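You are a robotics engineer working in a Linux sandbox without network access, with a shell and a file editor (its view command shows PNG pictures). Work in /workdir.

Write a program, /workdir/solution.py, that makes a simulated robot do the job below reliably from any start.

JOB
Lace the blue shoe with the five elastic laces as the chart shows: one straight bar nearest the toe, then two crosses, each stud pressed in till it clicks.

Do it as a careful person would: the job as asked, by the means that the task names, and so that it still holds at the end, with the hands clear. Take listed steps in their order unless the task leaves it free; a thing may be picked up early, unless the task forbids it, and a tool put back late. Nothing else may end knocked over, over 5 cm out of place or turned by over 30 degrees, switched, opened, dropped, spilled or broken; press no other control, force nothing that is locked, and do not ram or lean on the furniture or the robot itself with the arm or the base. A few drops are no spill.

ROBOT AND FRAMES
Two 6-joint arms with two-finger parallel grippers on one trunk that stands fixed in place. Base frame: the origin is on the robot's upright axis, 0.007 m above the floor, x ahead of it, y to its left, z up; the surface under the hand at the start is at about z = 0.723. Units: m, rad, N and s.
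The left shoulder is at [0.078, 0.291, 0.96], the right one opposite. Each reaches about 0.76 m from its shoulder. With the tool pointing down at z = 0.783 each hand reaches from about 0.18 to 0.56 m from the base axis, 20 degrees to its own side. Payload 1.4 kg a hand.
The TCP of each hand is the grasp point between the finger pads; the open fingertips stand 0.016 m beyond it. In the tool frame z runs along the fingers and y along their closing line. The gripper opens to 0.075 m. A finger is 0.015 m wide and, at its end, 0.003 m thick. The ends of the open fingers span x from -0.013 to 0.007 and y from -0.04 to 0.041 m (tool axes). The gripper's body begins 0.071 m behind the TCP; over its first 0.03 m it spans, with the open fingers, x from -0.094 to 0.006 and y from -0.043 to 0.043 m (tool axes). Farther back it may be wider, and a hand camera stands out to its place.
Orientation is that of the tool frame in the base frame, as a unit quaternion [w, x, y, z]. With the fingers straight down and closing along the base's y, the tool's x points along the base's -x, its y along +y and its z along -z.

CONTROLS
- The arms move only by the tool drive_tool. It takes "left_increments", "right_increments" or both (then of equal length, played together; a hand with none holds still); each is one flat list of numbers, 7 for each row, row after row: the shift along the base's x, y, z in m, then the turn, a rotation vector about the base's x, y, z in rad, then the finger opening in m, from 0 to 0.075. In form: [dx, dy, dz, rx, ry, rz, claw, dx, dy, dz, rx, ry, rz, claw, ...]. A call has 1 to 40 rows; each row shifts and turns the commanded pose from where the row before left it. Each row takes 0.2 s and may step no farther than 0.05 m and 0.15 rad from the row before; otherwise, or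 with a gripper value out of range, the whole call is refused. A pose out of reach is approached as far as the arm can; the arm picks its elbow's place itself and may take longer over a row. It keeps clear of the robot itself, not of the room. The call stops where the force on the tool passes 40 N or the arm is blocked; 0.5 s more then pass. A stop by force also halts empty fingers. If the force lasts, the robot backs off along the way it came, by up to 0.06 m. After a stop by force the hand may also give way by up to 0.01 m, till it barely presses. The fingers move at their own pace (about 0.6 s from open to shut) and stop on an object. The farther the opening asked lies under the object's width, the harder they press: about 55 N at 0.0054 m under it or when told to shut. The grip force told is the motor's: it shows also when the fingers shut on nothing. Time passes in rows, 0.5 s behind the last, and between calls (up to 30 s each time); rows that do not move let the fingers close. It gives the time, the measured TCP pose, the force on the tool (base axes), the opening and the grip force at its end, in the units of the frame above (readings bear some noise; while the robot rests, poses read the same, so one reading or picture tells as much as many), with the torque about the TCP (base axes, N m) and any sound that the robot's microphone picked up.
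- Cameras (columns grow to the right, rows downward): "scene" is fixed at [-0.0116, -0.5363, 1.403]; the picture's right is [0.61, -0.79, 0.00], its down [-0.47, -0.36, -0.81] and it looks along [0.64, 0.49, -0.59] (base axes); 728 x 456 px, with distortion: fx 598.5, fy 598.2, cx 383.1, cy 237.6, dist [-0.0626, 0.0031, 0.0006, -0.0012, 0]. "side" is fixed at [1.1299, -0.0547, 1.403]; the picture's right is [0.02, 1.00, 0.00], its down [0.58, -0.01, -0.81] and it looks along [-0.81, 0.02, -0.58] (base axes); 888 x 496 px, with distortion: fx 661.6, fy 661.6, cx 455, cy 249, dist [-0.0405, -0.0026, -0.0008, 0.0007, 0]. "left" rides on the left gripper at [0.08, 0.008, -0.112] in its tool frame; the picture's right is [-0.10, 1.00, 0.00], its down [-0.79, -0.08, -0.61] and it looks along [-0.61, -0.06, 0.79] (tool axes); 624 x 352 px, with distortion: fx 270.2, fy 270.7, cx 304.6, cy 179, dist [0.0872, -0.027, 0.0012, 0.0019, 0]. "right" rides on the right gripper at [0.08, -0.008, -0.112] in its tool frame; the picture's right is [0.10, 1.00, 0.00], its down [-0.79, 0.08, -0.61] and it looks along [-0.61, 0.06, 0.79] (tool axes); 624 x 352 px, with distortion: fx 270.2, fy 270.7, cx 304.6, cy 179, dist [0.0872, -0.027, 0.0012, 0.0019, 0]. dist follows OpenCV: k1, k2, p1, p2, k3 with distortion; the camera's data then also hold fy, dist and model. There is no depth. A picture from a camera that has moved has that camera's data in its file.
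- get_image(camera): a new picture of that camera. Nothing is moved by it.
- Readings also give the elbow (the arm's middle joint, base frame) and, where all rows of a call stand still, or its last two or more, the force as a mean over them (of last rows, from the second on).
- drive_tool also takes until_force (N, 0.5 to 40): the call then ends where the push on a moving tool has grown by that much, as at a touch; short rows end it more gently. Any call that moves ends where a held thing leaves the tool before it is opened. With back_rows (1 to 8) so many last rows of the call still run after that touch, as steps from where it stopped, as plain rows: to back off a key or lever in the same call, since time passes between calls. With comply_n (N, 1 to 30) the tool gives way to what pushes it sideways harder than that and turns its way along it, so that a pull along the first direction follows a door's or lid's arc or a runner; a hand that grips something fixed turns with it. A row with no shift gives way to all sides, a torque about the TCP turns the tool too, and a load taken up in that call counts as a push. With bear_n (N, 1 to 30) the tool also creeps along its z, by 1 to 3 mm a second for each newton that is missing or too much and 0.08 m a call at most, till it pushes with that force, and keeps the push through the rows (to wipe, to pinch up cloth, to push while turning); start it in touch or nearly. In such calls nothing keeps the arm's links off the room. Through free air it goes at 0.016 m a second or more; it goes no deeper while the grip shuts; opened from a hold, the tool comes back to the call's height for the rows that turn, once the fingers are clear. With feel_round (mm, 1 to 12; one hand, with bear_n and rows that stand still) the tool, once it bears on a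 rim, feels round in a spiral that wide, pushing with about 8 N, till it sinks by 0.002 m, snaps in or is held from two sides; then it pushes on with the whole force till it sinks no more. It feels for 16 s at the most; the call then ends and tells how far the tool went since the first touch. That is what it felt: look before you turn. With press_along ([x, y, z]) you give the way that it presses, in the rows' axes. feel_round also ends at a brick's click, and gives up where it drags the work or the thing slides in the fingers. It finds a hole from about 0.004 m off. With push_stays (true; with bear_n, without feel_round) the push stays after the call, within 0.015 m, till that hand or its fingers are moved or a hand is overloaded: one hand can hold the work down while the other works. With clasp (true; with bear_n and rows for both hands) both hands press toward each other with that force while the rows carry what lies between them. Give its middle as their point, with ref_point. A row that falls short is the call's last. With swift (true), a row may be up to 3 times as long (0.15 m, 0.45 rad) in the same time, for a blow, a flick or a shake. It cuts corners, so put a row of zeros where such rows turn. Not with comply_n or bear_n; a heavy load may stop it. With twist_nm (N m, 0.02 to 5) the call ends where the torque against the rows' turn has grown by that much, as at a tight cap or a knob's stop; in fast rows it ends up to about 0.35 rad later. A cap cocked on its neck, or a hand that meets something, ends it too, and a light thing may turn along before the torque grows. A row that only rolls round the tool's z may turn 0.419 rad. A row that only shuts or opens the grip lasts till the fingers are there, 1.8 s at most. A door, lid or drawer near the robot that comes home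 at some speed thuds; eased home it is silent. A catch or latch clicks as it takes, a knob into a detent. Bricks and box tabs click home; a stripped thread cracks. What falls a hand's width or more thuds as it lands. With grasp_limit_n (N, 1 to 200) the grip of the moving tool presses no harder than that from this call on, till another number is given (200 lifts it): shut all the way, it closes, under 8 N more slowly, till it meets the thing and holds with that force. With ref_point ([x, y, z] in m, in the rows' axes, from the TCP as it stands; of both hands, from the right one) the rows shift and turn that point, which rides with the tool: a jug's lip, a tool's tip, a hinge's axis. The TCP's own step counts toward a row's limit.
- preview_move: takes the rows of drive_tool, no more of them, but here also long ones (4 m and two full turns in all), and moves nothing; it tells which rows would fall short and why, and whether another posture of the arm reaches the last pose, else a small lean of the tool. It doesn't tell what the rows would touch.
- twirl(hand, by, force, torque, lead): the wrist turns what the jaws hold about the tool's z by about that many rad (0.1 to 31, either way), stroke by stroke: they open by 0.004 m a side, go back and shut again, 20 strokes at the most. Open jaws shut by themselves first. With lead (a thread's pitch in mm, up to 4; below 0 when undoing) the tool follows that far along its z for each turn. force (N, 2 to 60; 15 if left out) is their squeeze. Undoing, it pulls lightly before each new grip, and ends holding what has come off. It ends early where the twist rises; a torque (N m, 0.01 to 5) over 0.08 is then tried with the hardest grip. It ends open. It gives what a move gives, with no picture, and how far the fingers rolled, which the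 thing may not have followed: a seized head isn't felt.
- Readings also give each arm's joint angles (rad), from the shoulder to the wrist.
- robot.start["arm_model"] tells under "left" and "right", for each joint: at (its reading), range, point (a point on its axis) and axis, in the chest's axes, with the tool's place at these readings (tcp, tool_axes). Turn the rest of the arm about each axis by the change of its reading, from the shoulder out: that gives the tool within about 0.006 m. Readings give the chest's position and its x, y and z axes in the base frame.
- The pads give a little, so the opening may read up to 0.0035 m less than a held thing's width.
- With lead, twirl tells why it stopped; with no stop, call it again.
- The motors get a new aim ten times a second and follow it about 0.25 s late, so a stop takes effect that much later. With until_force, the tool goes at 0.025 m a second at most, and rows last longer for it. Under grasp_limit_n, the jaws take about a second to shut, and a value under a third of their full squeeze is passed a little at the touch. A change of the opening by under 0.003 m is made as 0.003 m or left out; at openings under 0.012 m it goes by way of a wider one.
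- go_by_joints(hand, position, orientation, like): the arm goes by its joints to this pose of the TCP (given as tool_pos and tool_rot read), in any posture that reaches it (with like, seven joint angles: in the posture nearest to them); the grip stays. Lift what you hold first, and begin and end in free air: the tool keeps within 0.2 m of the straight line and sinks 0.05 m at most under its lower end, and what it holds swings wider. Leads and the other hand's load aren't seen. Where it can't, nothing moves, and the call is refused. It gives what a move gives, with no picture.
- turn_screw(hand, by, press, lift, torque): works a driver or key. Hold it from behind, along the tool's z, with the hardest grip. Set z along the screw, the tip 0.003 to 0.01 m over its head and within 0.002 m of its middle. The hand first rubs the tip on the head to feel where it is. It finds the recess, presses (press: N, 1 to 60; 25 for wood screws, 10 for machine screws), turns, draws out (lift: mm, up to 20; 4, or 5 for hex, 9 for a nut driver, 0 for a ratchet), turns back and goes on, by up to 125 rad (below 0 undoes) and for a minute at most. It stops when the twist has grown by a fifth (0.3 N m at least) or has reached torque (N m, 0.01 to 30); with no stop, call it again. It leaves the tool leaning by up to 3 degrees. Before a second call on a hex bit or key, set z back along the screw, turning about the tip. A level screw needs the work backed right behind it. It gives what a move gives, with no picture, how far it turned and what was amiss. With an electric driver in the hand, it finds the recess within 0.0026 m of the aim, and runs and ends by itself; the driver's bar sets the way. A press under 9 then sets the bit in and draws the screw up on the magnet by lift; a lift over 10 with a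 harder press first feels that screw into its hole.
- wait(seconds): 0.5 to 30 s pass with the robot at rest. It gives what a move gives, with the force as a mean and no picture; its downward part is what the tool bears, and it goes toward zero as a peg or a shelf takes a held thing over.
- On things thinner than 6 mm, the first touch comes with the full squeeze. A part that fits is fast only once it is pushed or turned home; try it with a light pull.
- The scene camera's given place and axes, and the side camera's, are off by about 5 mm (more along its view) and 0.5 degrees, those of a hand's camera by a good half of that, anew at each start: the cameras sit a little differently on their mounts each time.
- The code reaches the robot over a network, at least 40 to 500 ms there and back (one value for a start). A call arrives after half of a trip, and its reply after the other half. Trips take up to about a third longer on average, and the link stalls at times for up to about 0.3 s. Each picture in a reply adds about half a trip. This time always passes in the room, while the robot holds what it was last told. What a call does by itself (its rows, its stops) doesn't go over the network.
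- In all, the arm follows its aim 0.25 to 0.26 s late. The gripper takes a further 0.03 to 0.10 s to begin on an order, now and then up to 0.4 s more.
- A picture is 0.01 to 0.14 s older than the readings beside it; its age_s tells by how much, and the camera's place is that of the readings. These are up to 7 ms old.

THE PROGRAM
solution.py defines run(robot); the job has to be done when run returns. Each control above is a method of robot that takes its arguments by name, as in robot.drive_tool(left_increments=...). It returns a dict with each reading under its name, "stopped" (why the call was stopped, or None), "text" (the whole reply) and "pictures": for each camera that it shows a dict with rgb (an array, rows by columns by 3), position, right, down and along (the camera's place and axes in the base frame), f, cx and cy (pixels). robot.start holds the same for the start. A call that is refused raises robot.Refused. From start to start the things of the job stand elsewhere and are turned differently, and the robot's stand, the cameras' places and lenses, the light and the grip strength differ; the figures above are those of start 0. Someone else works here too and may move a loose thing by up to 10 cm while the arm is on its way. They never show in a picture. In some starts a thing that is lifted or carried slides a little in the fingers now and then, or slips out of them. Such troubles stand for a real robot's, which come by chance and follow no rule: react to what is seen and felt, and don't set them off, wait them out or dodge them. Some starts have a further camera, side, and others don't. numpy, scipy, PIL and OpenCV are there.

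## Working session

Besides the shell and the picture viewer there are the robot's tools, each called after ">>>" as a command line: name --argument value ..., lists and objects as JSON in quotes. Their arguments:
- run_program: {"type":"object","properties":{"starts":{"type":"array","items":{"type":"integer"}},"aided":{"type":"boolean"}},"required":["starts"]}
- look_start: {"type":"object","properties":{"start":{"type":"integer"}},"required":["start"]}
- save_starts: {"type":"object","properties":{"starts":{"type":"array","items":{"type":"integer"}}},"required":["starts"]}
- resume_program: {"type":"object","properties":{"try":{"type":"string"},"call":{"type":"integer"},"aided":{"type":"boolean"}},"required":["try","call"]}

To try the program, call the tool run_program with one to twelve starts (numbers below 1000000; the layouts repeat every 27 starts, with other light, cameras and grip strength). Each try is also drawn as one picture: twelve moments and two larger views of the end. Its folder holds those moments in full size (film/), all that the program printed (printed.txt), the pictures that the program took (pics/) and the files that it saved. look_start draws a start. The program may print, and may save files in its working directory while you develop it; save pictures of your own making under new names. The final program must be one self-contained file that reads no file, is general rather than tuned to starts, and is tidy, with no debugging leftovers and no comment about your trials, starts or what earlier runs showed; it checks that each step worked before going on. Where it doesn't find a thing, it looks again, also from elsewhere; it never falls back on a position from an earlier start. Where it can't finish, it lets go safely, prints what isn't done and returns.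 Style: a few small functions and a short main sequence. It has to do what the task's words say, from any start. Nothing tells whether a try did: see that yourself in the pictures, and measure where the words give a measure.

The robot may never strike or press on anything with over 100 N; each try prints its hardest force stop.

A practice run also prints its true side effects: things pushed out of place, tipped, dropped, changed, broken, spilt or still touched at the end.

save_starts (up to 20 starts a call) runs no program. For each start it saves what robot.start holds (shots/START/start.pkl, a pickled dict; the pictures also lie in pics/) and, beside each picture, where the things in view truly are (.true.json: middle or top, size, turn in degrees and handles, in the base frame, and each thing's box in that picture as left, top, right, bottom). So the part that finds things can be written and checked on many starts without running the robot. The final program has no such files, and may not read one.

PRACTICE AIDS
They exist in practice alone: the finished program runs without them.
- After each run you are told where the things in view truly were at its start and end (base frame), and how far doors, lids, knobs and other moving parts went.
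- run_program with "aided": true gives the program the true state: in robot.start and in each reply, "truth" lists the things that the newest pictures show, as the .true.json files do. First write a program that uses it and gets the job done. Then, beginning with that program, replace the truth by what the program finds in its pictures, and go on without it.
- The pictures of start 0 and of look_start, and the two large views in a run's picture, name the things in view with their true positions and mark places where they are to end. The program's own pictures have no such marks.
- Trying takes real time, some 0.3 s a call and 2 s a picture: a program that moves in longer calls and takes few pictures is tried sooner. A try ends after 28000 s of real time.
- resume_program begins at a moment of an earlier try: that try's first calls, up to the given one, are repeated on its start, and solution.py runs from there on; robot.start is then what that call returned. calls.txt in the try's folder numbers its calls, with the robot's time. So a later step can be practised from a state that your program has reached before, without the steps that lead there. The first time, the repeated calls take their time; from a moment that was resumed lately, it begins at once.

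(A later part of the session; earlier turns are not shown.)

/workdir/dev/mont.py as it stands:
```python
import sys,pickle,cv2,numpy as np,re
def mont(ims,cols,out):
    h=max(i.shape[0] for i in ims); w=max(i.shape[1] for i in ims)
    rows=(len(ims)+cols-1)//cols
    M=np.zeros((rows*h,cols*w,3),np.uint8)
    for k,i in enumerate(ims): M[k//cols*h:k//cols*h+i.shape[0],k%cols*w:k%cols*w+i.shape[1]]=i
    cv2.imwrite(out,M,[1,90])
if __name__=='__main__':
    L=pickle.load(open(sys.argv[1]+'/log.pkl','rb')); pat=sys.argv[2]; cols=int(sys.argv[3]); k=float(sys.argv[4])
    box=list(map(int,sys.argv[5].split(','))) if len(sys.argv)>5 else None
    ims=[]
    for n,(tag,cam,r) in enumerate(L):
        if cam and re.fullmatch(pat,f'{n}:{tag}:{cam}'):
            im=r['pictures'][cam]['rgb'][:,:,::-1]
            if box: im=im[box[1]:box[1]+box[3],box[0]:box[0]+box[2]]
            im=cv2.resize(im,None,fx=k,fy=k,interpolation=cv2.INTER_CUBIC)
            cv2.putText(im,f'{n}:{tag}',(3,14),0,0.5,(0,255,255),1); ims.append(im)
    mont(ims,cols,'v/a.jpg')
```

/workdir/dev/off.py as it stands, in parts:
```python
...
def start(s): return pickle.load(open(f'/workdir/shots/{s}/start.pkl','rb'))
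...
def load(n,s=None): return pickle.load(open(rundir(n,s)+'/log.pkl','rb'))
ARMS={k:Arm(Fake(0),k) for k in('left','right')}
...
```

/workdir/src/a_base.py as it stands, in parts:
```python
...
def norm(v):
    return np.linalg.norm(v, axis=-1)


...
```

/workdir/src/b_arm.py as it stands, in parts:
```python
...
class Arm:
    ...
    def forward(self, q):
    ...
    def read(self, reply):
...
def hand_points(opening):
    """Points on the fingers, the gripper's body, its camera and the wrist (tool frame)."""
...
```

```bash
cd /workdir && cat src/f_plan.py src/g_survey.py src/h_skills.py src/i_main.py
```

```text
# ---------------------------------------------------------------- planning moves

HEAD_POINTS = np.vstack([circle(HEAD_RADIUS, 12) + UP * z for z in (-HEAD_HALF, 0, HEAD_HALF)])
OPENING = 20 * MM


class Job:
    """What is known of the work."""

    def __init__(self, robot):
        self.robot = robot
        self.left, self.right = Arm(robot, "left"), Arm(robot, "right")
        self.shoe = self.holder = None
        self.stock = list(range(5))
        self.seated = []

    def other(self, arm):
        return self.left if arm is self.right else self.right

    def ground(self, points):
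        """Distance of points from the table, the shoe and the holder."""
        x, y, z = np.moveaxis(self.holder.inverse()(points), -1, 0)
        holder = np.maximum.reduce([abs(x) - 0.055, abs(y) - 0.11, z + 0.006])
        return np.minimum.reduce([shoe_distance(self.shoe.inverse()(points)), holder, z + TABLE_BELOW_HOLDER])

    def heads(self):
        """Points on the heads of the studs in the shoe and in the holder."""
        seats = self.shoe @ EYELETS[self.seated] @ Pose(-UP * HEAD_HALF)
        stock = self.holder @ HOLDER_STUDS[self.stock + [k + 5 for k in self.stock]]
        return np.r_[seats(HEAD_POINTS), stock(HEAD_POINTS)].reshape(-1, 3)


def strain(job, arm, tools, opening, sunk=0, other=None):
    """How awkward tool poses are: near 0 when well in reach and clear of everything, over 1 when not.

    `sunk` is how far the ground is known to lie under its model here, `other` where the other hand will be.
    """
    spare = arm.solve(tools)[1]
    tools, shape = tools[spare > 0], hand_points(opening)
    points = tools(shape)
    other_hand = cKDTree((other or job.other(arm).pose)(hand_points(job.other(arm).width)))
    gaps = [(job.ground(points) + sunk - 0.06 * norm(shape - FINGERTIP)).min(-1),
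            finger_distance(tools.inverse()(job.heads()), opening).min(-1, initial=1),
            (other_hand.query(points, distance_upper_bound=0.06)[0].min(-1) - 0.02) / 5]
    cost = np.full(len(spare), np.inf)
    cost[spare > 0] = np.exp(-spare[spare > 0] / 0.06) + np.exp(-np.array(gaps) / (1.2 * MM)).sum(0)
    return cost


def best_of(costs, what):
    note("   best", what, np.min(costs))
    if np.min(costs) > 6:
        raise Trouble(f"there is no room {what}")
    return np.argmin(costs)


def travel(job, arm, goal, step=0.035, sunk=0):
    """Take the fingertips to the goal, straight or in as low an arc as keeps the hand clear."""
    q, spare = arm.solve(goal)
    if spare < 0:
        raise Trouble(f"the {arm.side} hand cannot reach there")
    start, shift = arm.pose(FINGERTIP), goal(FINGERTIP) - arm.pose(FINGERTIP)
    paths, costs = [], []
    for arc in (0, 0.006, 0.015, 0.03, 0.06, 0.1):
        count = int(1.5 * max((norm(shift) + arc) / step, norm(q - arm.q) / 0.16)) + 2
        t = np.sin(np.linspace(0, np.pi / 2, count + 1)[1:, None]) ** 2
        R = arm.true_pose(arm.q + (q - arm.q) * t).R
        path = arm.solve(Pose(start + shift * t + UP * arc * np.sin(np.pi * t) ** 0.7 - R @ FINGERTIP, R))[0]
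        paths.append(np.vstack([path[:-1].clip(arm.low + 0.04, arm.high - 0.04), q]))
        costs.append(strain(job, arm, arm.true_pose(paths[-1][:-1]), max(arm.width, arm.claw), sunk).max() + 8 * arc)
    arm.follow(paths[best_of(np.array(costs) / 3, f"for the {arm.side} hand to get there")])


def peek(job, arm, target, way, gap, roll=0):
    """A picture of a target `gap` beyond the fingertips, looking as nearly along `way` as the arm can."""
    ways = sphere(1500)
    ways = np.repeat(ways[np.argsort(-ways @ way)[:120]], 5, 0)
    rolls = roll + np.tile([-1, -0.5, 0, 0.5, 1], 120)
    R = axes(ways, turn(UP * rolls[:, None]) @ (unit((arm.base - target) * [1, 1, 0]) - UP)) @ axes(SIGHT, AHEAD).T
    tools = Pose(target - gap * ways - R @ FINGERTIP, R)
    cost = strain(job, arm, tools, arm.claw, -8 * MM) + 10 * (1 - ways @ unit(way)) + 0.2 * (rolls - roll) ** 2
    travel(job, arm, tools[best_of(cost, "to look")])
    return arm.look()


def all_grasps():
    """Ways to hold a stud, as its pose in the tool frame, and what speaks against each."""
    spin, tilt = grid(np.arange(0, 360, 15) * DEG, np.arange(-50, 91, 5) * DEG).T
    R = turn(-LEFT * tilt[:, None]) @ turn(UP * spin[:, None])
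    over_cord = abs(np.sin(spin)) > 0.55
    depth = MM * np.minimum(4 - 5.25 * abs(np.sin(tilt)), np.where(over_cord, 0.3 - 1.5 * np.sin(tilt) ** 2, 4))
    return Pose(FINGERTIP + UP * MM - depth[:, None] * R[..., 2], R), 0.15 * over_cord + 0.4 * tilt ** 2


GRASPS, GRASP_COSTS = all_grasps()


def seats(job, eyelet, partner):
    """Poses in which a stud can go into an eyelet, and what speaks against each."""
    hole = job.shoe @ EYELETS[eyelet]
    spin, lean = grid(np.arange(-75, 76, 15) * DEG, [-6 * DEG, 0, 6 * DEG]).T
    R = turn(job.shoe.y * lean[:, None]) @ axes(hole.z, job.shoe(EYELETS.p[partner]) - hole.p) @ turn(UP * spin[:, None])
    return Pose(hole.p, R) @ Pose(-UP * HEAD_HALF), 0.8 * spin ** 2 + 60 * lean ** 2


def seating_costs(job, eyelet, partner, grasps):
    """For each grasp (rows) and each of the eyelet's seats, how awkward pressing the stud in is."""
    studs, costs = seats(job, eyelet, partner)
    return np.array([strain(job, job.right, studs @ grasps[k].inverse(), 15 * MM, 2 * MM) + costs
                     for k in range(len(grasps.p))])


def way_back(job, arm, tool, sunk=0):
    """The clearest direction between the finger pads in which to come to a tool pose or leave it."""
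    angles = np.arange(-60, 61, 15) * DEG
    ways = turn(tool.y * angles[:, None]) @ -tool.z
    costs = sum(strain(job, arm, tool + far * ways, max(arm.claw, arm.width), sunk) for far in (0.005, 0.015))
    return ways[np.argmin(costs + 0.02 * angles ** 2)]


# ---------------------------------------------------------------- measuring the work

def calibrate_arm(arm, thing, marks, sightings):
    """Fit the arm's errors and a level thing's pose to sightings of its marks: (view, {mark: pixel})."""
    def misses(x):
        arm.offset, arm.shift = x[:6], x[6:9]
        cameras = arm.true_pose(np.array([view.q for view, _ in sightings])) @ arm.mount
        points = slid(thing, x[9:])(marks)
        return np.vstack([view.at(cameras[k]).project(points[list(found)]) - list(found.values())
                          for k, (view, found) in enumerate(sightings)])

    x = fit(lambda x: misses(x) / 0.7, [0.002, 0.02, 0.02] + [0.03] * 3 + [2 * MM] * 3 + [0.05, 0.05, 0.03, 0.3])
    note("calibrated", arm.side, x * 1e3, len(misses(x)), np.median(norm(misses(x))))
    return slid(thing, x[9:]), np.median(norm(misses(x)))


def park(job, arm):
    out = turn(UP * 0.15 * arm.sign) @ AHEAD
    travel(job, arm, Pose(arm.base + 0.29 * out - 0.02 * UP, axes(0.45 * out - UP, -out)))


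def find_work(job):
    """Find the shoe and the holder roughly, and set both hand cameras right."""
    views = [View(picture) for picture in job.robot.start["pictures"].values()]
    job.shoe, _ = find_thing(views, shoe_looks(), TABLE_ABOUT + TABLE_BELOW_SHOE)
    job.holder, _ = find_thing(views, holder_looks(job.stock), TABLE_ABOUT + TABLE_BELOW_HOLDER)
    for arm in (job.left, job.right):
        park(job, arm)
    for arm in (job.left, job.right):
        for aside in (0.05, 0, 0.1, -0.05):
            bare = np.array([0.38, -arm.sign * aside, TABLE_ABOUT])
            if calibrate_camera(arm, peek(job, arm, bare, 0.6 * unit(bare - arm.base) - UP, 0.09)):
                break
        else:
            raise Trouble(f"the {arm.side} camera does not show its fingers clearly")
        park(job, arm)


def survey_shoe(job):
    """Look at the eyelets from all sides, which gives both the shoe's pose and the right arm's errors."""
    arm, sightings, miss = job.right, [], np.inf
    ways = [(0.7, 0, 0), (0.5, -0.5, 0), (1.2, -0.6, 0.5), (2.2, 0, 0), (1.2, 0.6, -0.5), (0.7, 0.6, 0.2),
            (0.4, 0.6, 1.2), (0.4, -0.6, -1.2)]
    for ahead, aside, roll in ways * 2:
        view = peek(job, arm, job.shoe(INSTEP), job.shoe.R @ [ahead, aside, -1], 0.05 if sightings else 0.085, roll)
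        found = find_eyelets(view, job.shoe, range(10), 22 if sightings else 60)
        note("survey", sorted(found))
        if len(found) >= 4 and (sightings or {0, 4} <= {e % 5 for e in found}):
            sightings.append((view, found))
            job.shoe, miss = calibrate_arm(arm, job.shoe, EYELETS.p, sightings)
        if len(sightings) >= len(ways) and miss < 1:
            return
    raise Trouble("the eyelets cannot be made out")


def holder_view(job, arm, steep=1, aside=0, roll=0, gap=0.09):
    """Look at the holder: the view, and the studs that it shows."""
    out = unit((job.holder.p - arm.base) * [1, 1, 0])
    return peek(job, arm, job.holder.p + 0.02 * out, out + aside * np.cross(UP, out) - steep * UP, gap, roll)


def survey_holder(job):
    """Look at the laces from several sides, which gives both the holder's pose and the left arm's errors."""
    arm, sightings = job.left, []
    for steep, aside, roll in [(0.8, 0, 0), (0.8, -0.5, 0.5), (0.45, 0, 0), (0.8, 0.5, -0.5), (1.3, 0, 0)]:
        view = holder_view(job, arm, steep, aside, roll, 0.1 if sightings else 0.13)
        if not sightings:
            job.holder, _ = find_thing([view], holder_looks(job.stock), job.holder.p[2])
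        found = find_heads(view, job.holder, list(range(10)), 22)
        note("survey", sorted(found))
        if len(found) >= 5:
            sightings.append((view, found))
            job.holder, miss = calibrate_arm(arm, job.holder, HOLDER_STUDS.p, sightings)


# ---------------------------------------------------------------- taking studs

DANGLE_OUT, DANGLE_DOWN = 16 * MM, 51 * MM


def check_held(arm, view=None):
    """Make sure that the stud is between the fingers, and measure how it sits there."""
    if not 7.5 * MM < arm.width < 12 * MM:
        raise Trouble(f"the {arm.side} hand holds no stud")
    view = (view or arm.look()).at(arm.mount)
    flat = Pose(arm.held.p * [1, 0, 1], axes(arm.held.z * [1, 0, 1], AHEAD + arm.held.z[0] * -UP))
    seen, score = fit_stud([view], flat, np.array([1.2, 0.3, 1.2]) * MM, [0.02, 0.12, 0],
                           shows=lambda points: (abs(points[..., 1]) < 4.2 * MM) * (np.arange(54) < 48))
    note_draw(view, seen)
    note("held", seen.p * 1e3, seen.z, score, "was", arm.held.p * 1e3, arm.held.z)
    arm.held = Pose(seen.p * [1, 0, 1], axes(seen.z * [1, 0, 1], arm.held.x))


def close_on(job, arm, stud, grasp, sunk=0):
    """Bring the fingers round a stud, correct the aim by a last look, and grip it."""
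    arm.claw = OPENING
    back = way_back(job, arm, stud @ grasp.inverse(), sunk)
    travel(job, arm, stud @ grasp.inverse() + 0.035 * back, sunk=sunk)
    for far in (0.011, 0):
        arm.settle(stud @ grasp.inverse() + far * back, 0.9 * MM + far / 6)
        view = arm.look()
        seen, score = fit_stud([view], stud, 1.2 * MM, 0.05)
        note_draw(view, seen)
        note("close_on", (stud.inverse() @ seen).p * 1e3, seen.z @ stud.R, score)
        if score < 0.5:
            raise Trouble("the stud is not where it was")
        stud = seen
    arm.held = arm.pose.inverse() @ stud
    arm.grip(0)
    check_held(arm)


def take_from_holder(job, arm):
    """Lift the lace nearest to the arm out of the holder by one of its studs."""
    studs = job.stock + [k + 5 for k in job.stock]
    view = holder_view(job, arm, 0.6)
    found = find_heads(view, job.holder, studs, 22)
    job.holder = slid(job.holder, fit(lambda x: view.project(slid(job.holder, x)(HOLDER_STUDS.p[list(found)]))
                                      - list(found.values()), [0.02, 0.02, 0.001, 0.2]))
    number = min(studs, key=lambda k: norm(job.holder(HOLDER_STUDS.p[k]) - arm.base))
    stud = job.holder @ HOLDER_STUDS[number]
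    job.stock.remove(number % 5)
    tools = stud @ GRASPS.inverse()
    cost = strain(job, arm, tools, OPENING, MM) + 3 * (1 + GRASPS.x[:, 0] * 0 + dot(tools.x, stud.x) * 0) * norm(tools.z - unit(0.7 * stud.x - UP)) ** 2
    close_on(job, arm, stud, GRASPS[best_of(cost, "at the holder")], MM)
    arm.move(arm.pose + 0.015 * UP, 0.006)
    arm.move(arm.pose + (0.06 * UP + 0.005 * stud.x), 0.012)
    arm.move(arm.pose + (0.05 * UP - 0.08 * stud.x))


def hand_over(job, giver, costs):
    """Hold a lace out by one stud, and let the other hand take the stud that dangles."""
    taker, toward = job.other(giver), giver.sign * LEFT
    dangling = Pose([0.42, -0.04 * giver.sign, 0.9], axes(-toward, UP))
    upper = Pose(dangling.p + DANGLE_DOWN * UP - DANGLE_OUT * toward, axes(-UP - 0.3 * toward, toward))
    travel(job, giver, upper @ giver.held.inverse())
    check_held(giver)
    taker.claw = 0.05
    views = [peek(job, taker, dangling.p, unit(ahead * AHEAD - toward - down * UP), 0.06)
             for ahead, down in [(1.3, 0.6), (-0.2, 0.4)]]
    near = spot(views, dangling.p + grid(*[np.arange(-0.03, 0.03, 0.001)] * 3))
    stud, score = fit_stud(views, Pose(near, dangling.R), 2 * MM, [0.4, 0.2, 0.1])
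    note("dangling", (stud.p - dangling.p) * 1e3, stud.z, stud.x, score)
    note_draw(views[0], stud)
    note_draw(views[1], stud)
    note_truth(stud.p, 0.08)
    cost = costs + strain(job, taker, stud @ GRASPS.inverse(), OPENING)
    close_on(job, taker, stud, GRASPS[best_of(cost, "to take the lace over")])
    giver.grip(0.03)
    giver.held = None
    giver.move(giver.pose + (0.02 * UP - 0.05 * toward))
    park(job, giver)


def take_from_shoe(job, first, costs):
    """Pick up the stud that hangs from the one seated in the eyelet `first`."""
    arm, side = job.right, -np.sign(EYELETS.p[first, 1])
    places = job.shoe(EYELETS.p[first] + grid(*[np.arange(-0.07, 0.07, 0.0015)] * 3))
    places = places[(abs(job.ground(places) - 0.006) < 0.005) & (norm(places - job.shoe(EYELETS.p[first])) < 0.07)]
    places = places[cKDTree(job.heads()).query(places)[0] > 5 * MM]
    target = job.shoe(EYELETS.p[first] * [1, -1.6, 1] - [0.025, 0, 0.01])
    arm.claw = 0.06
    views = [peek(job, arm, target, job.shoe.R @ unit([ahead, -side * inward, -1]), 0.035)
             for ahead, inward in [(0.4, 0.2), (0.5, 1.6), (2, 0.8)]]
    stud, score = find_stud(views, spot(views, places))
    local = job.shoe.inverse() @ stud
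    note("loose", local.p * 1e3, local.z, local.x, score)
    note_draw(views[0], stud)
    note_draw(views[1], stud)
    note_draw(views[2], stud)
    note_truth(stud.p)
    sunk = -job.ground(stud(np.r_[HEAD_POINTS, [PEG_TIP]])).min()
    cost = costs + strain(job, arm, stud @ GRASPS.inverse(), OPENING, sunk)
    close_on(job, arm, stud, GRASPS[best_of(cost, "to pick up the stud")], sunk)


# ---------------------------------------------------------------- pressing studs in

def pressing(arm, tools, forces):
    """Joint commands that make the held stud's tip push with these forces in these tool poses."""
    q = arm.solve(tools)[0]
    loads = np.c_[forces, np.cross(tools.R @ arm.held(PEG_TIP), forces)]
    return q + loads @ arm.jacobian(q[0] + arm.offset) / STIFFNESS


def press_in(arm, stud):
    """Press the held stud home from this pose, rocking it if need be; tells whether it clicked."""
    lag = arm.lag.copy()
    arm.move(stud @ arm.held.inverse())
    arm.lag = lag
    ramp = np.linspace(3, 30, 12)
    stages = [(np.zeros((12, 3)), ramp)] + [(circle(lean, 12) @ stud.R.T, np.full(12, 30)) for lean in (0.12, 0.22)]
    for leans, forces in stages:
        tools = Pose(stud(PEG_TIP), turn(leans) @ stud.R) @ Pose(-PEG_TIP) @ arm.held.inverse()
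        usable = arm.solve(tools)[1] > 0.02
        arm.drive(pressing(arm, tools[usable], forces[usable, None] * stud.z))
        note("pressed", stud.inverse()((arm.pose @ arm.held)(PEG_TIP)) * 1e3 - PEG_TIP * 1e3)
        clicked = "snap" in arm.heard or "click" in arm.heard
        if clicked:
            break
    arm.drive(np.linspace(arm.command, arm.q, 6)[1:])
    return clicked


def seat(job, eyelet, partner):
    """Press the stud that the right hand holds into an eyelet, and let go of it."""
    arm = job.right
    studs, _ = seats(job, eyelet, partner)
    stud = studs[best_of(seating_costs(job, eyelet, partner, arm.held[None]), "at the eyelet")]
    tool = stud @ arm.held.inverse()
    if partner not in job.seated:
        across = unit(job.shoe.R @ (EYELETS.p[partner] * LEFT))
        travel(job, arm, tool + (0.11 * UP + 0.05 * across))
        arm.move(tool + (0.04 * UP + 0.05 * across), 0.015)
    travel(job, arm, tool + -0.014 * stud.z, 0.008, 2 * MM)
    view = arm.look()
    check_held(arm, view)
    note("eyelets", {e: (p - view.project(job.shoe(EYELETS.p[e]))).round(1).tolist() for e, p in find_eyelets(view, job.shoe, set(range(10)) - set(job.seated), 10).items()})
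    stud = studs[best_of(seating_costs(job, eyelet, partner, arm.held[None]) + norm(studs.x - stud.x), "at the eyelet")]
    arm.settle(stud @ arm.held.inverse() + -0.008 * stud.z, 1.5 * MM)
    if not press_in(arm, stud + -0.004 * stud.z):
        arm.move(arm.pose + -0.014 * stud.z, 0.006)
        raise Trouble("the stud did not click")
    note_truth(arm.pose(arm.held.p), 0.025)
    arm.grip(15 * MM)
    arm.held = None
    arm.move(arm.pose + 0.025 * way_back(job, arm, arm.pose), 0.006)
    job.seated.append(eyelet)


# ---------------------------------------------------------------- the job

LACING = [(0, 5), (2, 6), (7, 1), (4, 8), (9, 3)]


def lace(job, first, second):
    if first not in job.seated:
        if job.right.held is None:
            take_from_holder(job, job.left)
            hand_over(job, job.left, seating_costs(job, first, second, GRASPS).min(1) + GRASP_COSTS)
            note_state(job)
        seat(job, first, second)
        note_state(job)
    if second not in job.seated:
        if job.right.held is None:
            take_from_shoe(job, first, seating_costs(job, second, first, GRASPS).min(1) + GRASP_COSTS)
            note_state(job)
        seat(job, second, first)
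        park(job, job.right)
        note_state(job)


def run(robot):
    job = Job(robot)
    note_resume(job)
    if job.shoe is None:
        find_work(job)
        survey_holder(job)
        park(job, job.left)
        survey_shoe(job)
        park(job, job.right)
        note_state(job)
    for first, second in LACING:
        lace(job, first, second)
```

```bash
cd /workdir && cat dev/hooks.py dev/mk.sh dev/o.sh dev/st.py dev/show.py dev/off.py dev/x0.py; tail -30 runs/019_start1/out.txt | cut -c1-700
```

```text
# ================================================================ development hooks
import pickle, sys, time, contextlib, traceback
np.set_printoptions(precision=2, suppress=True, linewidth=220)
LOG = []; MOV = []; STATE = {}; OUT = [sys.stdout]; CALLS = [0]; TRUTH = [None]
def note(*a):
    print(*[round(float(x), 3) if isinstance(x, (float, np.floating)) else x for x in a], file=OUT[0], flush=True)
def note_move(arm):
    r = arm.reply
    extra = [l for l in r['text'].split('\n') if not l.startswith(('left_', 'right_', 'chest', 'time')) and 'joints allow' not in l]
    if r.get('truth'): TRUTH[0] = r['truth']
    note(f"  [{CALLS[0]}] {arm.side[0]} t={r['time']} lag", ((arm.command - arm.q) * 1e3).round().astype(int), 'F', r[arm.side + '_force'], 'w', arm.width, r[arm.side + '_gripper_force'], r['stopped'] or '', extra or '')
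    MOV.append(dict(call=CALLS[0], side=arm.side, q=arm.q, command=arm.command, t=r['time'], lag=arm.lag.copy(), f=r[arm.side + '_force'], tq=r[arm.side + '_ft_torque']))
def note_view(arm, view):
    LOG[-1].update(tag=sys._getframe(2).f_code.co_name + '<' + sys._getframe(3).f_code.co_name, q=arm.q, offset=arm.offset.copy(), shift=arm.shift.copy(), mount=(arm.mount.p, arm.mount.R), width=arm.width)
    view.index = len(LOG) - 1
def note_draw(view, stud):
    if hasattr(view, 'index') and LOG: LOG[view.index].setdefault('draw', []).append((view.pose.p, view.pose.R, stud.p, stud.R))
def note_state(job):
    STATE[CALLS[0]] = dump_state(job); note('STATE', CALLS[0])
def enc(v):
    if isinstance(v, Pose): return ('Pose', v.p, v.R)
    if isinstance(v, Arm): return ('Arm', {k: enc(x) for k, x in vars(v).items() if k in ('offset', 'shift', 'lag', 'mount', 'claw', 'command', 'held', 'q', 'glimpses')})
    return copy.deepcopy(v)
def dump_state(job): return {k: enc(v) for k, v in vars(job).items() if k != 'robot'}
def load_state(job, st):
    for k, v in st.items():
        if isinstance(v, tuple) and len(v) and isinstance(v[0], str) and v[0] == 'Arm': load_state(getattr(job, k), v[1])
        else: setattr(job, k, Pose(v[1], v[2]) if isinstance(v, tuple) and len(v) and isinstance(v[0], str) and v[0] == 'Pose' else v)
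def note_truth(near, radius=0.03):
    for t in TRUTH[0] or []:
        if 'stud' in t['name'] and norm(np.subtract(t['centre'], near)) < radius: note('   TRUE', t['centre'], 'yaw', t['yaw'], 'tilt', t['tilt'])
class Spy:
    def __init__(s, robot): s._r = robot; s.start = robot.start; s.Refused = robot.Refused; TRUTH[0] = robot.start.get('truth')
    def __getattr__(s, name):
        def call(**kw):
            CALLS[0] += 1; r = getattr(s._r, name)(**kw)
            if r.get('truth'): TRUTH[0] = r['truth']
            if name == 'get_image':
                p = dict(r['pictures'][kw['camera']]); p['rgb'] = cv2.imencode('.png', p['rgb'], [cv2.IMWRITE_PNG_COMPRESSION, 1])[1]
                LOG.append(dict(call=CALLS[0], cam=kw['camera'], pic=p, truth=r.get('truth'), tag=''))
            return r
        return call
_run = run
def run(robot):
    OUT[0] = open('out.txt', 'w')
    try: _run(Spy(robot))
    except Exception: note(traceback.format_exc()); print(traceback.format_exc()[-600:])
    finally: pickle.dump(dict(log=LOG, mov=MOV, state=STATE), open('log.pkl', 'wb'))
def note_resume(job):
    if 'SAVED' in globals():
        load_state(job, SAVED)
        if 'right_tool_pos' in job.robot.start: job.left.read(job.robot.start); job.right.read(job.robot.start)
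#!/bin/bash
cd /workdir; cat src/*.py "$@" dev/hooks.py > solution.py; python -c "import ast;ast.parse(open('solution.py').read())"
#!/bin/bash
# o.sh run[:start] [tail]
r=$(printf %03d ${1%%:*}); s=''; [[ $1 == *:* ]] && s=start${1##*:}
grep -vE "^  \[.*  $|^survey|^settle|^   best (for the|to look).* 0\.[0-9]+$" /workdir/runs/${r}_*$s/out.txt | cut -c1-${3:-190} | tail -${2:-60}
# usage: st.py run[:start] call  -> prints python defining SAVED
import sys,pickle,glob,base64
a=sys.argv[1].split(':'); d=glob.glob(f'/workdir/runs/{int(a[0]):03d}_*'+(f'start{a[1]}' if len(a)>1 else ''))[0]
st=pickle.load(open(d+'/log.pkl','rb'))['state'][int(sys.argv[2])]
print("import base64,pickle\nSAVED=pickle.loads(base64.b64decode(%r))"%base64.b64encode(pickle.dumps(st)))
# usage: show.py run[:start] idxpattern mode(full|crop|edge|zoom) cols
exec(open('/workdir/dev/off.py').read())
a=sys.argv[1].split(':'); D=load(a[0],a[1] if len(a)>1 else None); mode=sys.argv[3]; cols=int(sys.argv[4])
def want(n,e):
    p=sys.argv[2]
    if re.fullmatch(r'[\d,-]+',p):
        for part in p.split(','):
            lo,_,hi=part.partition('-')
            if int(lo)<=e['call']<=int(hi or lo): return True
        return False
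    return re.search(p,e['tag']+':'+e['cam'])
ims=[]
for n,e in enumerate(D['log']):
    if not want(n,e): continue
    v=viewof(e); out=[]
    if mode in('full','zoom','half'):
        k=2 if mode=='zoom' else 1
        im=cv2.resize(v.rgb,None,fx=k,fy=k,interpolation=cv2.INTER_CUBIC).clip(0,255).astype(np.uint8)[:,:,::-1].copy()
        for p,R,sp,sR in e.get('draw',[]):
            pts,w=stud_outline(Pose(sp,sR),p)
            for px in v.at(Pose(p,R)).project(pts.reshape(-1,3))[w.ravel()>0.1]: cv2.circle(im,tuple(((px+0.5)*k).astype(int)),0,(0,255,0),-1)
        if mode=='zoom': im=im[100:500,400:840].copy()
        if mode=='half': im=cv2.resize(im,None,fx=0.6,fy=0.6,interpolation=cv2.INTER_AREA)
        out=[im]
    else:
        for p,R,sp,sR in e.get('draw',[]):
            if sp.ndim==1: out.append(drawstud(v.at(Pose(p,R)),[Pose(sp,sR)],edges=mode=='edge'))
    for im in out: cv2.putText(im,f"{e['call']}:{e['tag'][:26]}",(3,14),0,0.45,(0,255,255),1); ims.append(im)
mont(ims,cols,sys.argv[5] if len(sys.argv)>5 else 'v/a.jpg'); print(len(ims))
import sys,json,glob,re
sys.path.insert(0,'/workdir/dev')
def run(r): pass
for _f in sorted(glob.glob('/workdir/src/*.py')): exec(compile(open(_f).read(),_f,'exec'))
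exec(open('/workdir/dev/hooks.py').read())
from mont import mont
def start(s): return pickle.load(open(f'/workdir/shots/{s}/start.pkl','rb'))
class Fake:
    def __init__(s,n): s.start=start(n)
def rundir(n,s=None): return glob.glob(f'/workdir/runs/{int(n):03d}_*'+(f'start{s}' if s is not None else ''))[0]
def load(n,s=None): return pickle.load(open(rundir(n,s)+'/log.pkl','rb'))
ARMS={k:Arm(Fake(0),k) for k in('left','right')}
def viewof(e):
    p=dict(e['pic']); p['rgb']=cv2.imdecode(p['rgb'],1); v=View(p)
    if 'q' in e: v.q=e['q']; v.tool=ARMS[e['cam']].forward(e['q']+e['offset'])@Pose(e.get('shift',np.zeros(3))); v.pose=v.tool@Pose(*e['mount']); v.width=e['width']
    return v
def drawstud(view,studs,reach=0.022,k=6,edges=False,at=None):
    at=studs[0].p if at is None else at
    half=int(reach/view.pixel_size(at)); c=view.project(at).round()-half; k=300/(2*half+1) if k is None or k==6 else k
    im=cv2.resize(cv2.getRectSubPix(view.rgb,(2*half+1,)*2,tuple(c+half)),None,fx=k,fy=k,interpolation=cv2.INTER_CUBIC).clip(0,255).astype(np.uint8)[:,:,::-1].copy()
    if edges:
        P=Patch(view,at,(half-0.5)*view.pixel_size(at)); m=cv2.resize(P.to_edge,im.shape[:2])<P.size*0.22; im[m]=(255,255,255)
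    for s,col in zip(studs,[(0,255,0),(255,0,255),(255,255,0)]):
        pts,w=stud_outline(s,view.pose.p)
        for p,ww in zip((view.project(pts)-c+0.5)*k-0.5,w):
            if ww>0.1: cv2.circle(im,tuple((p*8).astype(int)),10,col,-1,cv2.LINE_AA,3)
    return im
def true_shoe(truth):
    t=[t for t in truth if 'tongue' in t['name']][0]; y=unit(t['axis']); y*=np.sign(y[1])
    return Pose(t['pivot'],axes(UP,np.cross(y,UP)))
def true_studs(): return np.array([t['centre'] for t in TRUTH[0] if 'stud' in t['name']])
  [57] r t=150.3 lag [  9  22  15 -19  22 -24] F [1.6, -0.5, 3.0] w 0.05 0.0  
   best to look 1.259
   best for the right hand to get there 5.412
  [59] r t=153.1 lag [ -493   206  -122    71 -1130  -652] F [-10.8, -6.7, -2.4] w 0.05 0.1  ['right hand out of reach, approached as far as the arm can: row 10 (row 10: the arm would meet the other arm; short by 0.004 m and 0.017 rad)']
Traceback (most recent call last):
  File "solution.py", line 1155, in run
    try: _run(Spy(robot))
         ~~~~^^^^^^^^^^^^
  File "solution.py", line 1107, in run
    lace(job, first, second)
    ~~~~^^^^^^^^^^^^^^^^^^^^
  File "solution.py", line 1083, in lace
    hand_over(job, job.left, seating_costs(job, first, second, GRASPS).min(1) + GRASP_COSTS)
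    ~~~~~~~~~^^^^^^^^^^^^^^^^^^^^^^^^^^^^^^^^^^^^^^^^^^^^^^^^^^^^^^^^^^^^^^^^^^^^^^^^^^^^^^^
  File "solution.py", line 982, in hand_over
    views = [peek(job, taker, dangling.p, unit(ahead * AHEAD - toward - down * UP), 0.06)
             ~~~~^^^^^^^^^^^^^^^^^^^^^^^^^^^^^^^^^^^^^^^^^^^^^^^^^^^^^^^^^^^^^^^^^^^^^^^^
  File "solution.py", line 805, in peek
    travel(job, arm, tools[best_of(cost, "to look")])
    ~~~~~~^^^^^^^^^^^^^^^^^^^^^^^^^^^^^^^^^^^^^^^^^^^
  File "solution.py", line 794, in travel
    arm.follow(paths[best_of(np.array(costs) / 3, f"for the {arm.side} hand to get there")])
    ~~~~~~~~~~^^^^^^^^^^^^^^^^^^^^^^^^^^^^^^^^^^^^^^^^^^^^^^^^^^^^^^^^^^^^^^^^^^^^^^^^^^^^^^
  File "solution.py", line 247, in follow
    self.drive(commands[1:] + easing, **options)
    ~~~~~~~~~~^^^^^^^^^^^^^^^^^^^^^^^^^^^^^^^^^^
  File "solution.py", line 222, in drive
    raise Trouble(f"the {self.side} arm was stopped")
<run_path>.Trouble: the right arm was stopped
```

```bash
cd /workdir && ls runs/019_start1 runs/019_start1/film && cat runs/019_start1/out.txt | cut -c1-220 | tail -70; git add src dev/*.py dev/*.sh; git commit -qm "wip" 
```

```text
runs/019_start1:
calls.txt
film
film.png
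log.pkl
out.txt
pics
printed.txt
solution.py

runs/019_start1/film:
00_0s.png
01_28s.png
02_38s.png
03_55s.png
04_68s.png
05_76s.png
06_91s.png
07_103s.png
08_119s.png
09_133s.png
10_145s.png
11_153s.png
  [34] r t=102.5 lag [ 11 -33  16 -12  14  20] F [6.3, -1.3, 1.1] w 0.075 0.1  
survey [0, 1, 2, 5, 6, 7, 8, 9]
calibrated right [  0.    36.17  23.65 -40.06  23.51 -30.46  -0.72   0.61  -3.39  -0.2   -0.03  -1.45   1.11] 67 0.396
   best for the right hand to get there 0.0
  [36] r t=107.9 lag [ 17 -18  17 -15  -9 -17] F [4.1, -0.1, 2.5] w 0.075 0.0  
STATE 36
   best to look 0.012
   best for the left hand to get there 0.0
  [37] l t=112.7 lag [ 11  27 -15  11 -17 -19] F [-11.3, 4.8, 0.7] w 0.075 0.0  
   best at the holder 0.238
   best for the left hand to get there 0.0
  [39] l t=115.1 lag [ 13  21  25 -21  18  19] F [1.3, -0.3, 2.7] w 0.02 0.0  
  [40] l t=117.2 lag [ 12 -44  27 -25  16  20] F [10.0, -3.8, -2.8] w 0.02 0.1  
settle [5.49 0.48 3.79] [-0.29 13.04 -5.34  7.09  0.85 -1.83]
  [41] l t=119.0 lag [ 12 -47  25 -23  16  21] F [11.2, -5.9, -2.5] w 0.02 0.0  
settle [5.   0.41 3.65] [-0.46 10.88 -1.25  1.69 -0.1  -1.85]
  [42] l t=120.6 lag [ 12 -49  25 -24  16  22] F [9.4, -4.1, -2.9] w 0.02 0.1  
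settle [4.36 0.23 3.01] [-0.19  9.19 -1.31  2.43 -0.16 -1.84]
  [43] l t=122.2 lag [ 13 -50  26 -24  17  22] F [7.0, -2.7, -2.9] w 0.02 0.1  
settle [3.12 0.32 2.33] [-0.36  7.29 -1.79  1.95 -0.13 -1.84]
close_on [ 0.45 -0.68 -0.65] [0.06 0.05 1.  ] 0.942
  [45] l t=124.4 lag [ -8 -45  28 -25 -17  21] F [8.8, -4.4, -2.7] w 0.02 0.0  
settle [-0.74  0.78 -0.25] [-1.47 -0.13 -2.28  1.87 -0.01  0.6 ]
  [46] l t=126.0 lag [ 12 -44  27 -25 -12  16] F [8.7, -3.2, -2.7] w 0.02 0.0  
settle [-0.75 -0.71 -0.51] [-0.71 -1.17 -1.14  1.47 -5.12  4.64]
  [47] l t=127.6 lag [ 10  26  23 -19  18 -19] F [1.6, -0.5, 3.4] w 0.02 0.1  
settle [ 0.21 -1.37  0.32] [ 2.02 -0.25  3.11 -5.02 -1.24  0.21]
  [48] l t=129.2 lag [ -8  25 -18  18  18 -16] F [-8.6, 2.6, 2.3] w 0.02 0.1  
settle [-0.36  0.14  0.55] [-0.4   1.23 -0.05 -3.88 -1.23 -2.79]
close_on [ 0.85 -0.2   0.71] [ 0.08 -0.03  1.  ] 0.94
  [50] l t=130.4 lag [ -8  25 -14  14  14 -16] F [-9.1, 2.6, 2.1] w 0.01 57.9  
held [ 0.21 -0.08 15.98] [0.46 0.01 0.89] 0.46 was [ 0.54  0.08 15.71] [0.51 0.03 0.86]
  [52] l t=133.2 lag [ -7 -42 -20  20  16 -12] F [-0.5, 0.7, -4.8] w 0.01 57.8  
  [53] l t=135.9 lag [ -6 -50  -9   8  16 -13] F [-0.7, -0.7, -5.2] w 0.01 57.6  
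  [54] l t=138.2 lag [ 13 -36  18  14  18  19] F [8.1, -2.4, -2.0] w 0.01 58.2  
   best for the left hand to get there 0.088
  [55] l t=145.3 lag [ 13  15  -5   3 -16 -21] F [-10.2, 5.9, -4.6] w 0.01 57.7  
held [ 0.27 -0.08 16.4 ] [0.56 0.01 0.83] 0.527 was [ 0.21 -0.   15.98] [0.46 0.   0.89]
   best to look 0.649
   best for the right hand to get there 1.161
  [57] r t=150.3 lag [  9  22  15 -19  22 -24] F [1.6, -0.5, 3.0] w 0.05 0.0  
   best to look 1.259
   best for the right hand to get there 5.412
  [59] r t=153.1 lag [ -493   206  -122    71 -1130  -652] F [-10.8, -6.7, -2.4] w 0.05 0.1  ['right hand out of reach, approached as far as the arm can: row 10 (row 10: the arm would meet the other arm; short by 0.004 m
Traceback (most recent call last):
  File "solution.py", line 1155, in run
    try: _run(Spy(robot))
         ~~~~^^^^^^^^^^^^
  File "solution.py", line 1107, in run
    lace(job, first, second)
    ~~~~^^^^^^^^^^^^^^^^^^^^
  File "solution.py", line 1083, in lace
    hand_over(job, job.left, seating_costs(job, first, second, GRASPS).min(1) + GRASP_COSTS)
    ~~~~~~~~~^^^^^^^^^^^^^^^^^^^^^^^^^^^^^^^^^^^^^^^^^^^^^^^^^^^^^^^^^^^^^^^^^^^^^^^^^^^^^^^
  File "solution.py", line 982, in hand_over
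    views = [peek(job, taker, dangling.p, unit(ahead * AHEAD - toward - down * UP), 0.06)
             ~~~~^^^^^^^^^^^^^^^^^^^^^^^^^^^^^^^^^^^^^^^^^^^^^^^^^^^^^^^^^^^^^^^^^^^^^^^^
  File "solution.py", line 805, in peek
    travel(job, arm, tools[best_of(cost, "to look")])
    ~~~~~~^^^^^^^^^^^^^^^^^^^^^^^^^^^^^^^^^^^^^^^^^^^
  File "solution.py", line 794, in travel
    arm.follow(paths[best_of(np.array(costs) / 3, f"for the {arm.side} hand to get there")])
    ~~~~~~~~~~^^^^^^^^^^^^^^^^^^^^^^^^^^^^^^^^^^^^^^^^^^^^^^^^^^^^^^^^^^^^^^^^^^^^^^^^^^^^^^
  File "solution.py", line 247, in follow
    self.drive(commands[1:] + easing, **options)
    ~~~~~~~~~~^^^^^^^^^^^^^^^^^^^^^^^^^^^^^^^^^^
  File "solution.py", line 222, in drive
    raise Trouble(f"the {self.side} arm was stopped")
<run_path>.Trouble: the right arm was stopped
bash: git: command not found
bash: git: command not found
```

View /workdir/runs/019_start1/film.png

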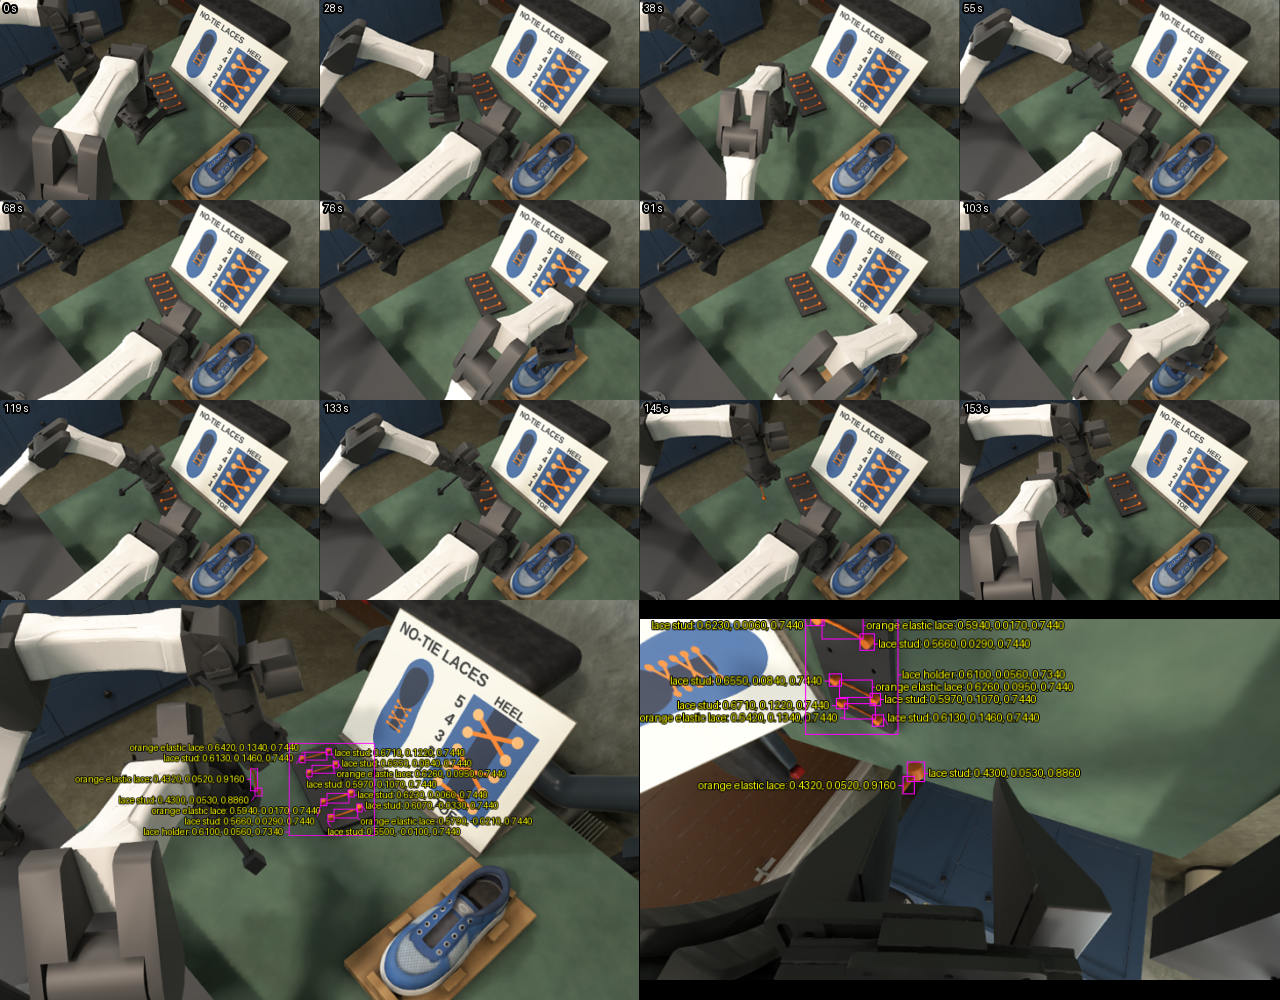

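```bash
cd /workdir && mkdir -p bak && cp -r src bak/src_019 && python dev/show.py 19 44,49,51,56,58 full 2
```

```text
5
```

View /workdir/v/a.jpg

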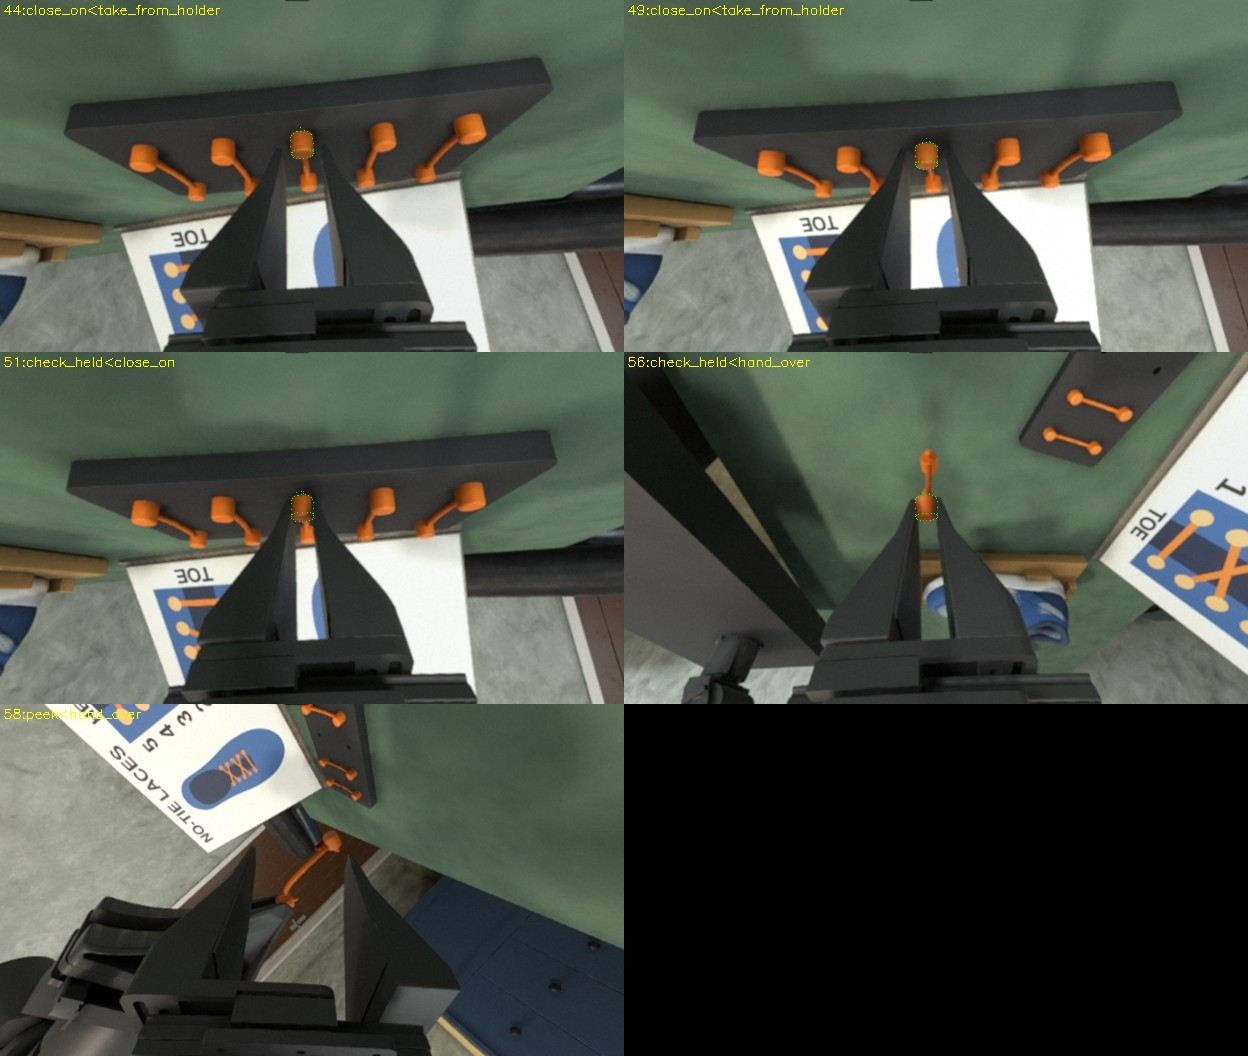

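View /workdir/runs/019_start1/film/11_153s.png

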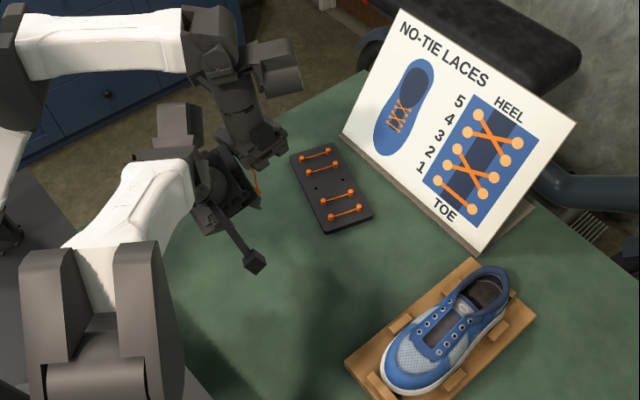

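```bash
cd /workdir && cat /tmp/t7.py; cat > /tmp/t8.py <<'E'
exec(open('/workdir/dev/off.py').read())
D=load(19)
L=[m for m in D['mov'] if m['side']=='left'][-1]; 
for R in [m for m in D['mov'] if m['side']=='right'][-2:]:
    l=ARMS['left'].forward(L['command']); r=ARMS['right'].forward(R['q'])
    print(l.p,l.z,l.x); print(r.p,r.z,r.x,R['q'])
    a=hand_points(0.01); b=hand_points(0.05)
    d=norm(l(a)[:,None]-r(b)); i,j=np.unravel_index(d.argmin(),d.shape); print(d.min(),a[i]*1e3,b[j]*1e3)
print(ARMS['left'].low,ARMS['left'].high,ARMS['right'].low,ARMS['right'].high)
print(json.dumps(start(0)['arm_model']['right'])[:1500])
E
python /tmp/t8.py
```

```text
exec(open('/workdir/dev/off.py').read()); exec(open('/workdir/dev/x0.py').read())
def mkjob(s):
    job=Job(Fake(s)); T=json.load(open(f'shots/{s}/pics/000_scene.true.json'))['things']
    views=[View(p) for p in job.robot.start['pictures'].values()]
    job.shoe, _ = find_thing(views, shoe_looks(), TABLE_ABOUT + TABLE_BELOW_SHOE)
    job.holder, _ = find_thing(views, holder_looks(job.stock), TABLE_ABOUT + TABLE_BELOW_HOLDER)
    try: job.shoe=true_shoe(T)
    except Exception: pass
    job.holder.p[2]=job.shoe.p[2]-0.059
    return job
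def gname(g): 
    th=np.arctan2(-g.z[0],g.z[2]); R=turn(LEFT*th)@g.R; return 'phi %d th %d'%(round(np.arctan2(R[1,0],R[0,0])/DEG),round(th/DEG))
if __name__=='__main__':
  for s in (6,18):
    job=mkjob(s); job.left.width=job.right.width=0.01
    job.left.q=job.left.solve(Pose([0.3,0.3,0.95],axes([0.4,0,-1],-AHEAD)))[0]
    C=[]
    for e,p,seated in ((0,5,[]),(2,6,[0,5,7,1]),(7,1,[0,5,2,6]),(4,8,[0,1,2,3,5,6,7,9]),(9,3,[0,1,2,4,5,6,7,8])):
        job.seated=seated; t=time.time(); c=seating_costs(job,e,p,GRASPS).min(1)+GRASP_COSTS; C.append(c)
        print(s,e,round(time.time()-t,1),gname(GRASPS[c.argmin()]),c.min().round(2))
        if s==6 and e in (2,4): print(c.reshape(24,-1)[:,:17:2].T.clip(0,9).round(1))
    for P in ([0.42,0.05,0.9],[0.36,0.08,0.9],[0.38,0.0,0.9],[0.40,0.08,0.86]):
        res=[]
        for al in np.arange(-180,-59,20)*DEG:
            u=turn(UP*al)@AHEAD; B=Pose(P,axes(-u,UP))
            for be in (-0.4,0,0.4):
                A=Pose(B.p+UP*0.051-u*0.017,turn(np.cross(UP,u)*be)@axes(-UP,u)); g=Pose(FINGERTIP,turn(LEFT*0.65)@turn(UP*np.pi)); G=A@g.inverse()
                if job.left.solve(G)[1]<0.1: continue
                res.append((round(al/DEG),be,strain(job,job.right,B@GRASPS.inverse(),OPENING,other=G)))
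        R=np.array([r[2] for r in res]); out=[]
        for c in C:
            i,j=np.unravel_index((R+c).argmin(),R.shape); out.append((res[i][:2],gname(GRASPS[j]),float((R+c).min().round(2))))
        print(P,out)
[0.41 0.06 0.96] [-0.06 -0.11 -0.99] [ 0.    0.99 -0.12]
[0.35 0.02 0.93] [ 0.85  0.07 -0.52] [-0.29 -0.77 -0.57] [ 1.12  0.33  1.95  0.17  2.4  -0.11]
0.021385491135877895 [-44. -48. -71.] [-71.   -45.39 -45.  ]
[0.41 0.06 0.96] [-0.06 -0.11 -0.99] [ 0.    0.99 -0.12]
[ 0.37 -0.    0.93] [ 0.45  0.3  -0.84] [-0.16 -0.9  -0.41] [ 0.87  0.28  1.79  0.52  1.72 -0.48]
0.005554455647558748 [-63.5  -30.39 -58.  ] [-44. -48. -71.]
[-2.58 -1.54  0.03 -1.54  0.03 -2.06] [3.02 2.06 3.05 1.54 3.11 2.06] [-2.58 -1.54  0.03 -1.54  0.03 -2.06] [3.02 2.06 3.05 1.54 3.11 2.06]
{"at": [0.73758, 0.21415, 0.0, 1.58354, 1.34181, 1.57272, 0.71611], "range": [[-2.58309, 3.01942], [-1.53589, 2.05949], [0.0, 0.0], [0.03491, 3.05433], [-1.53589, 1.53589], [0.03491, 3.10669], [-2.05949, 2.05949]], "point": [[0.06, -0.3, -0.0409], [0.0748, -0.2865, 0.0], [0.0748, -0.2865, 0.0], [0.1163, -0.2488, 0.258], [0.303, -0.0792, 0.2613], [0.3323, -0.0525, 0.1874], [0.3032, -0.0791, 0.152]], "axis": [[0.0, 0.0, 1.0], [-0.6725, 0.7401, 0.0], [0.0, 0.0, 0.0], [-0.6725, 0.7401, 0.0], [-0.6725, 0.7401, 0.0], [-0.7401, -0.6725, -0.0021], [0.0029, -0.0001, -1.0]], "slides": [false, false, false, false, false, false, false], "tcp": [0.2596, -0.0801, 0.0209], "tool_axes": [[-0.9998, -0.0215, -0.0029], [-0.0215, 0.9998, -0.0001], [0.0029, -0.0001, -1.0]]}
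```

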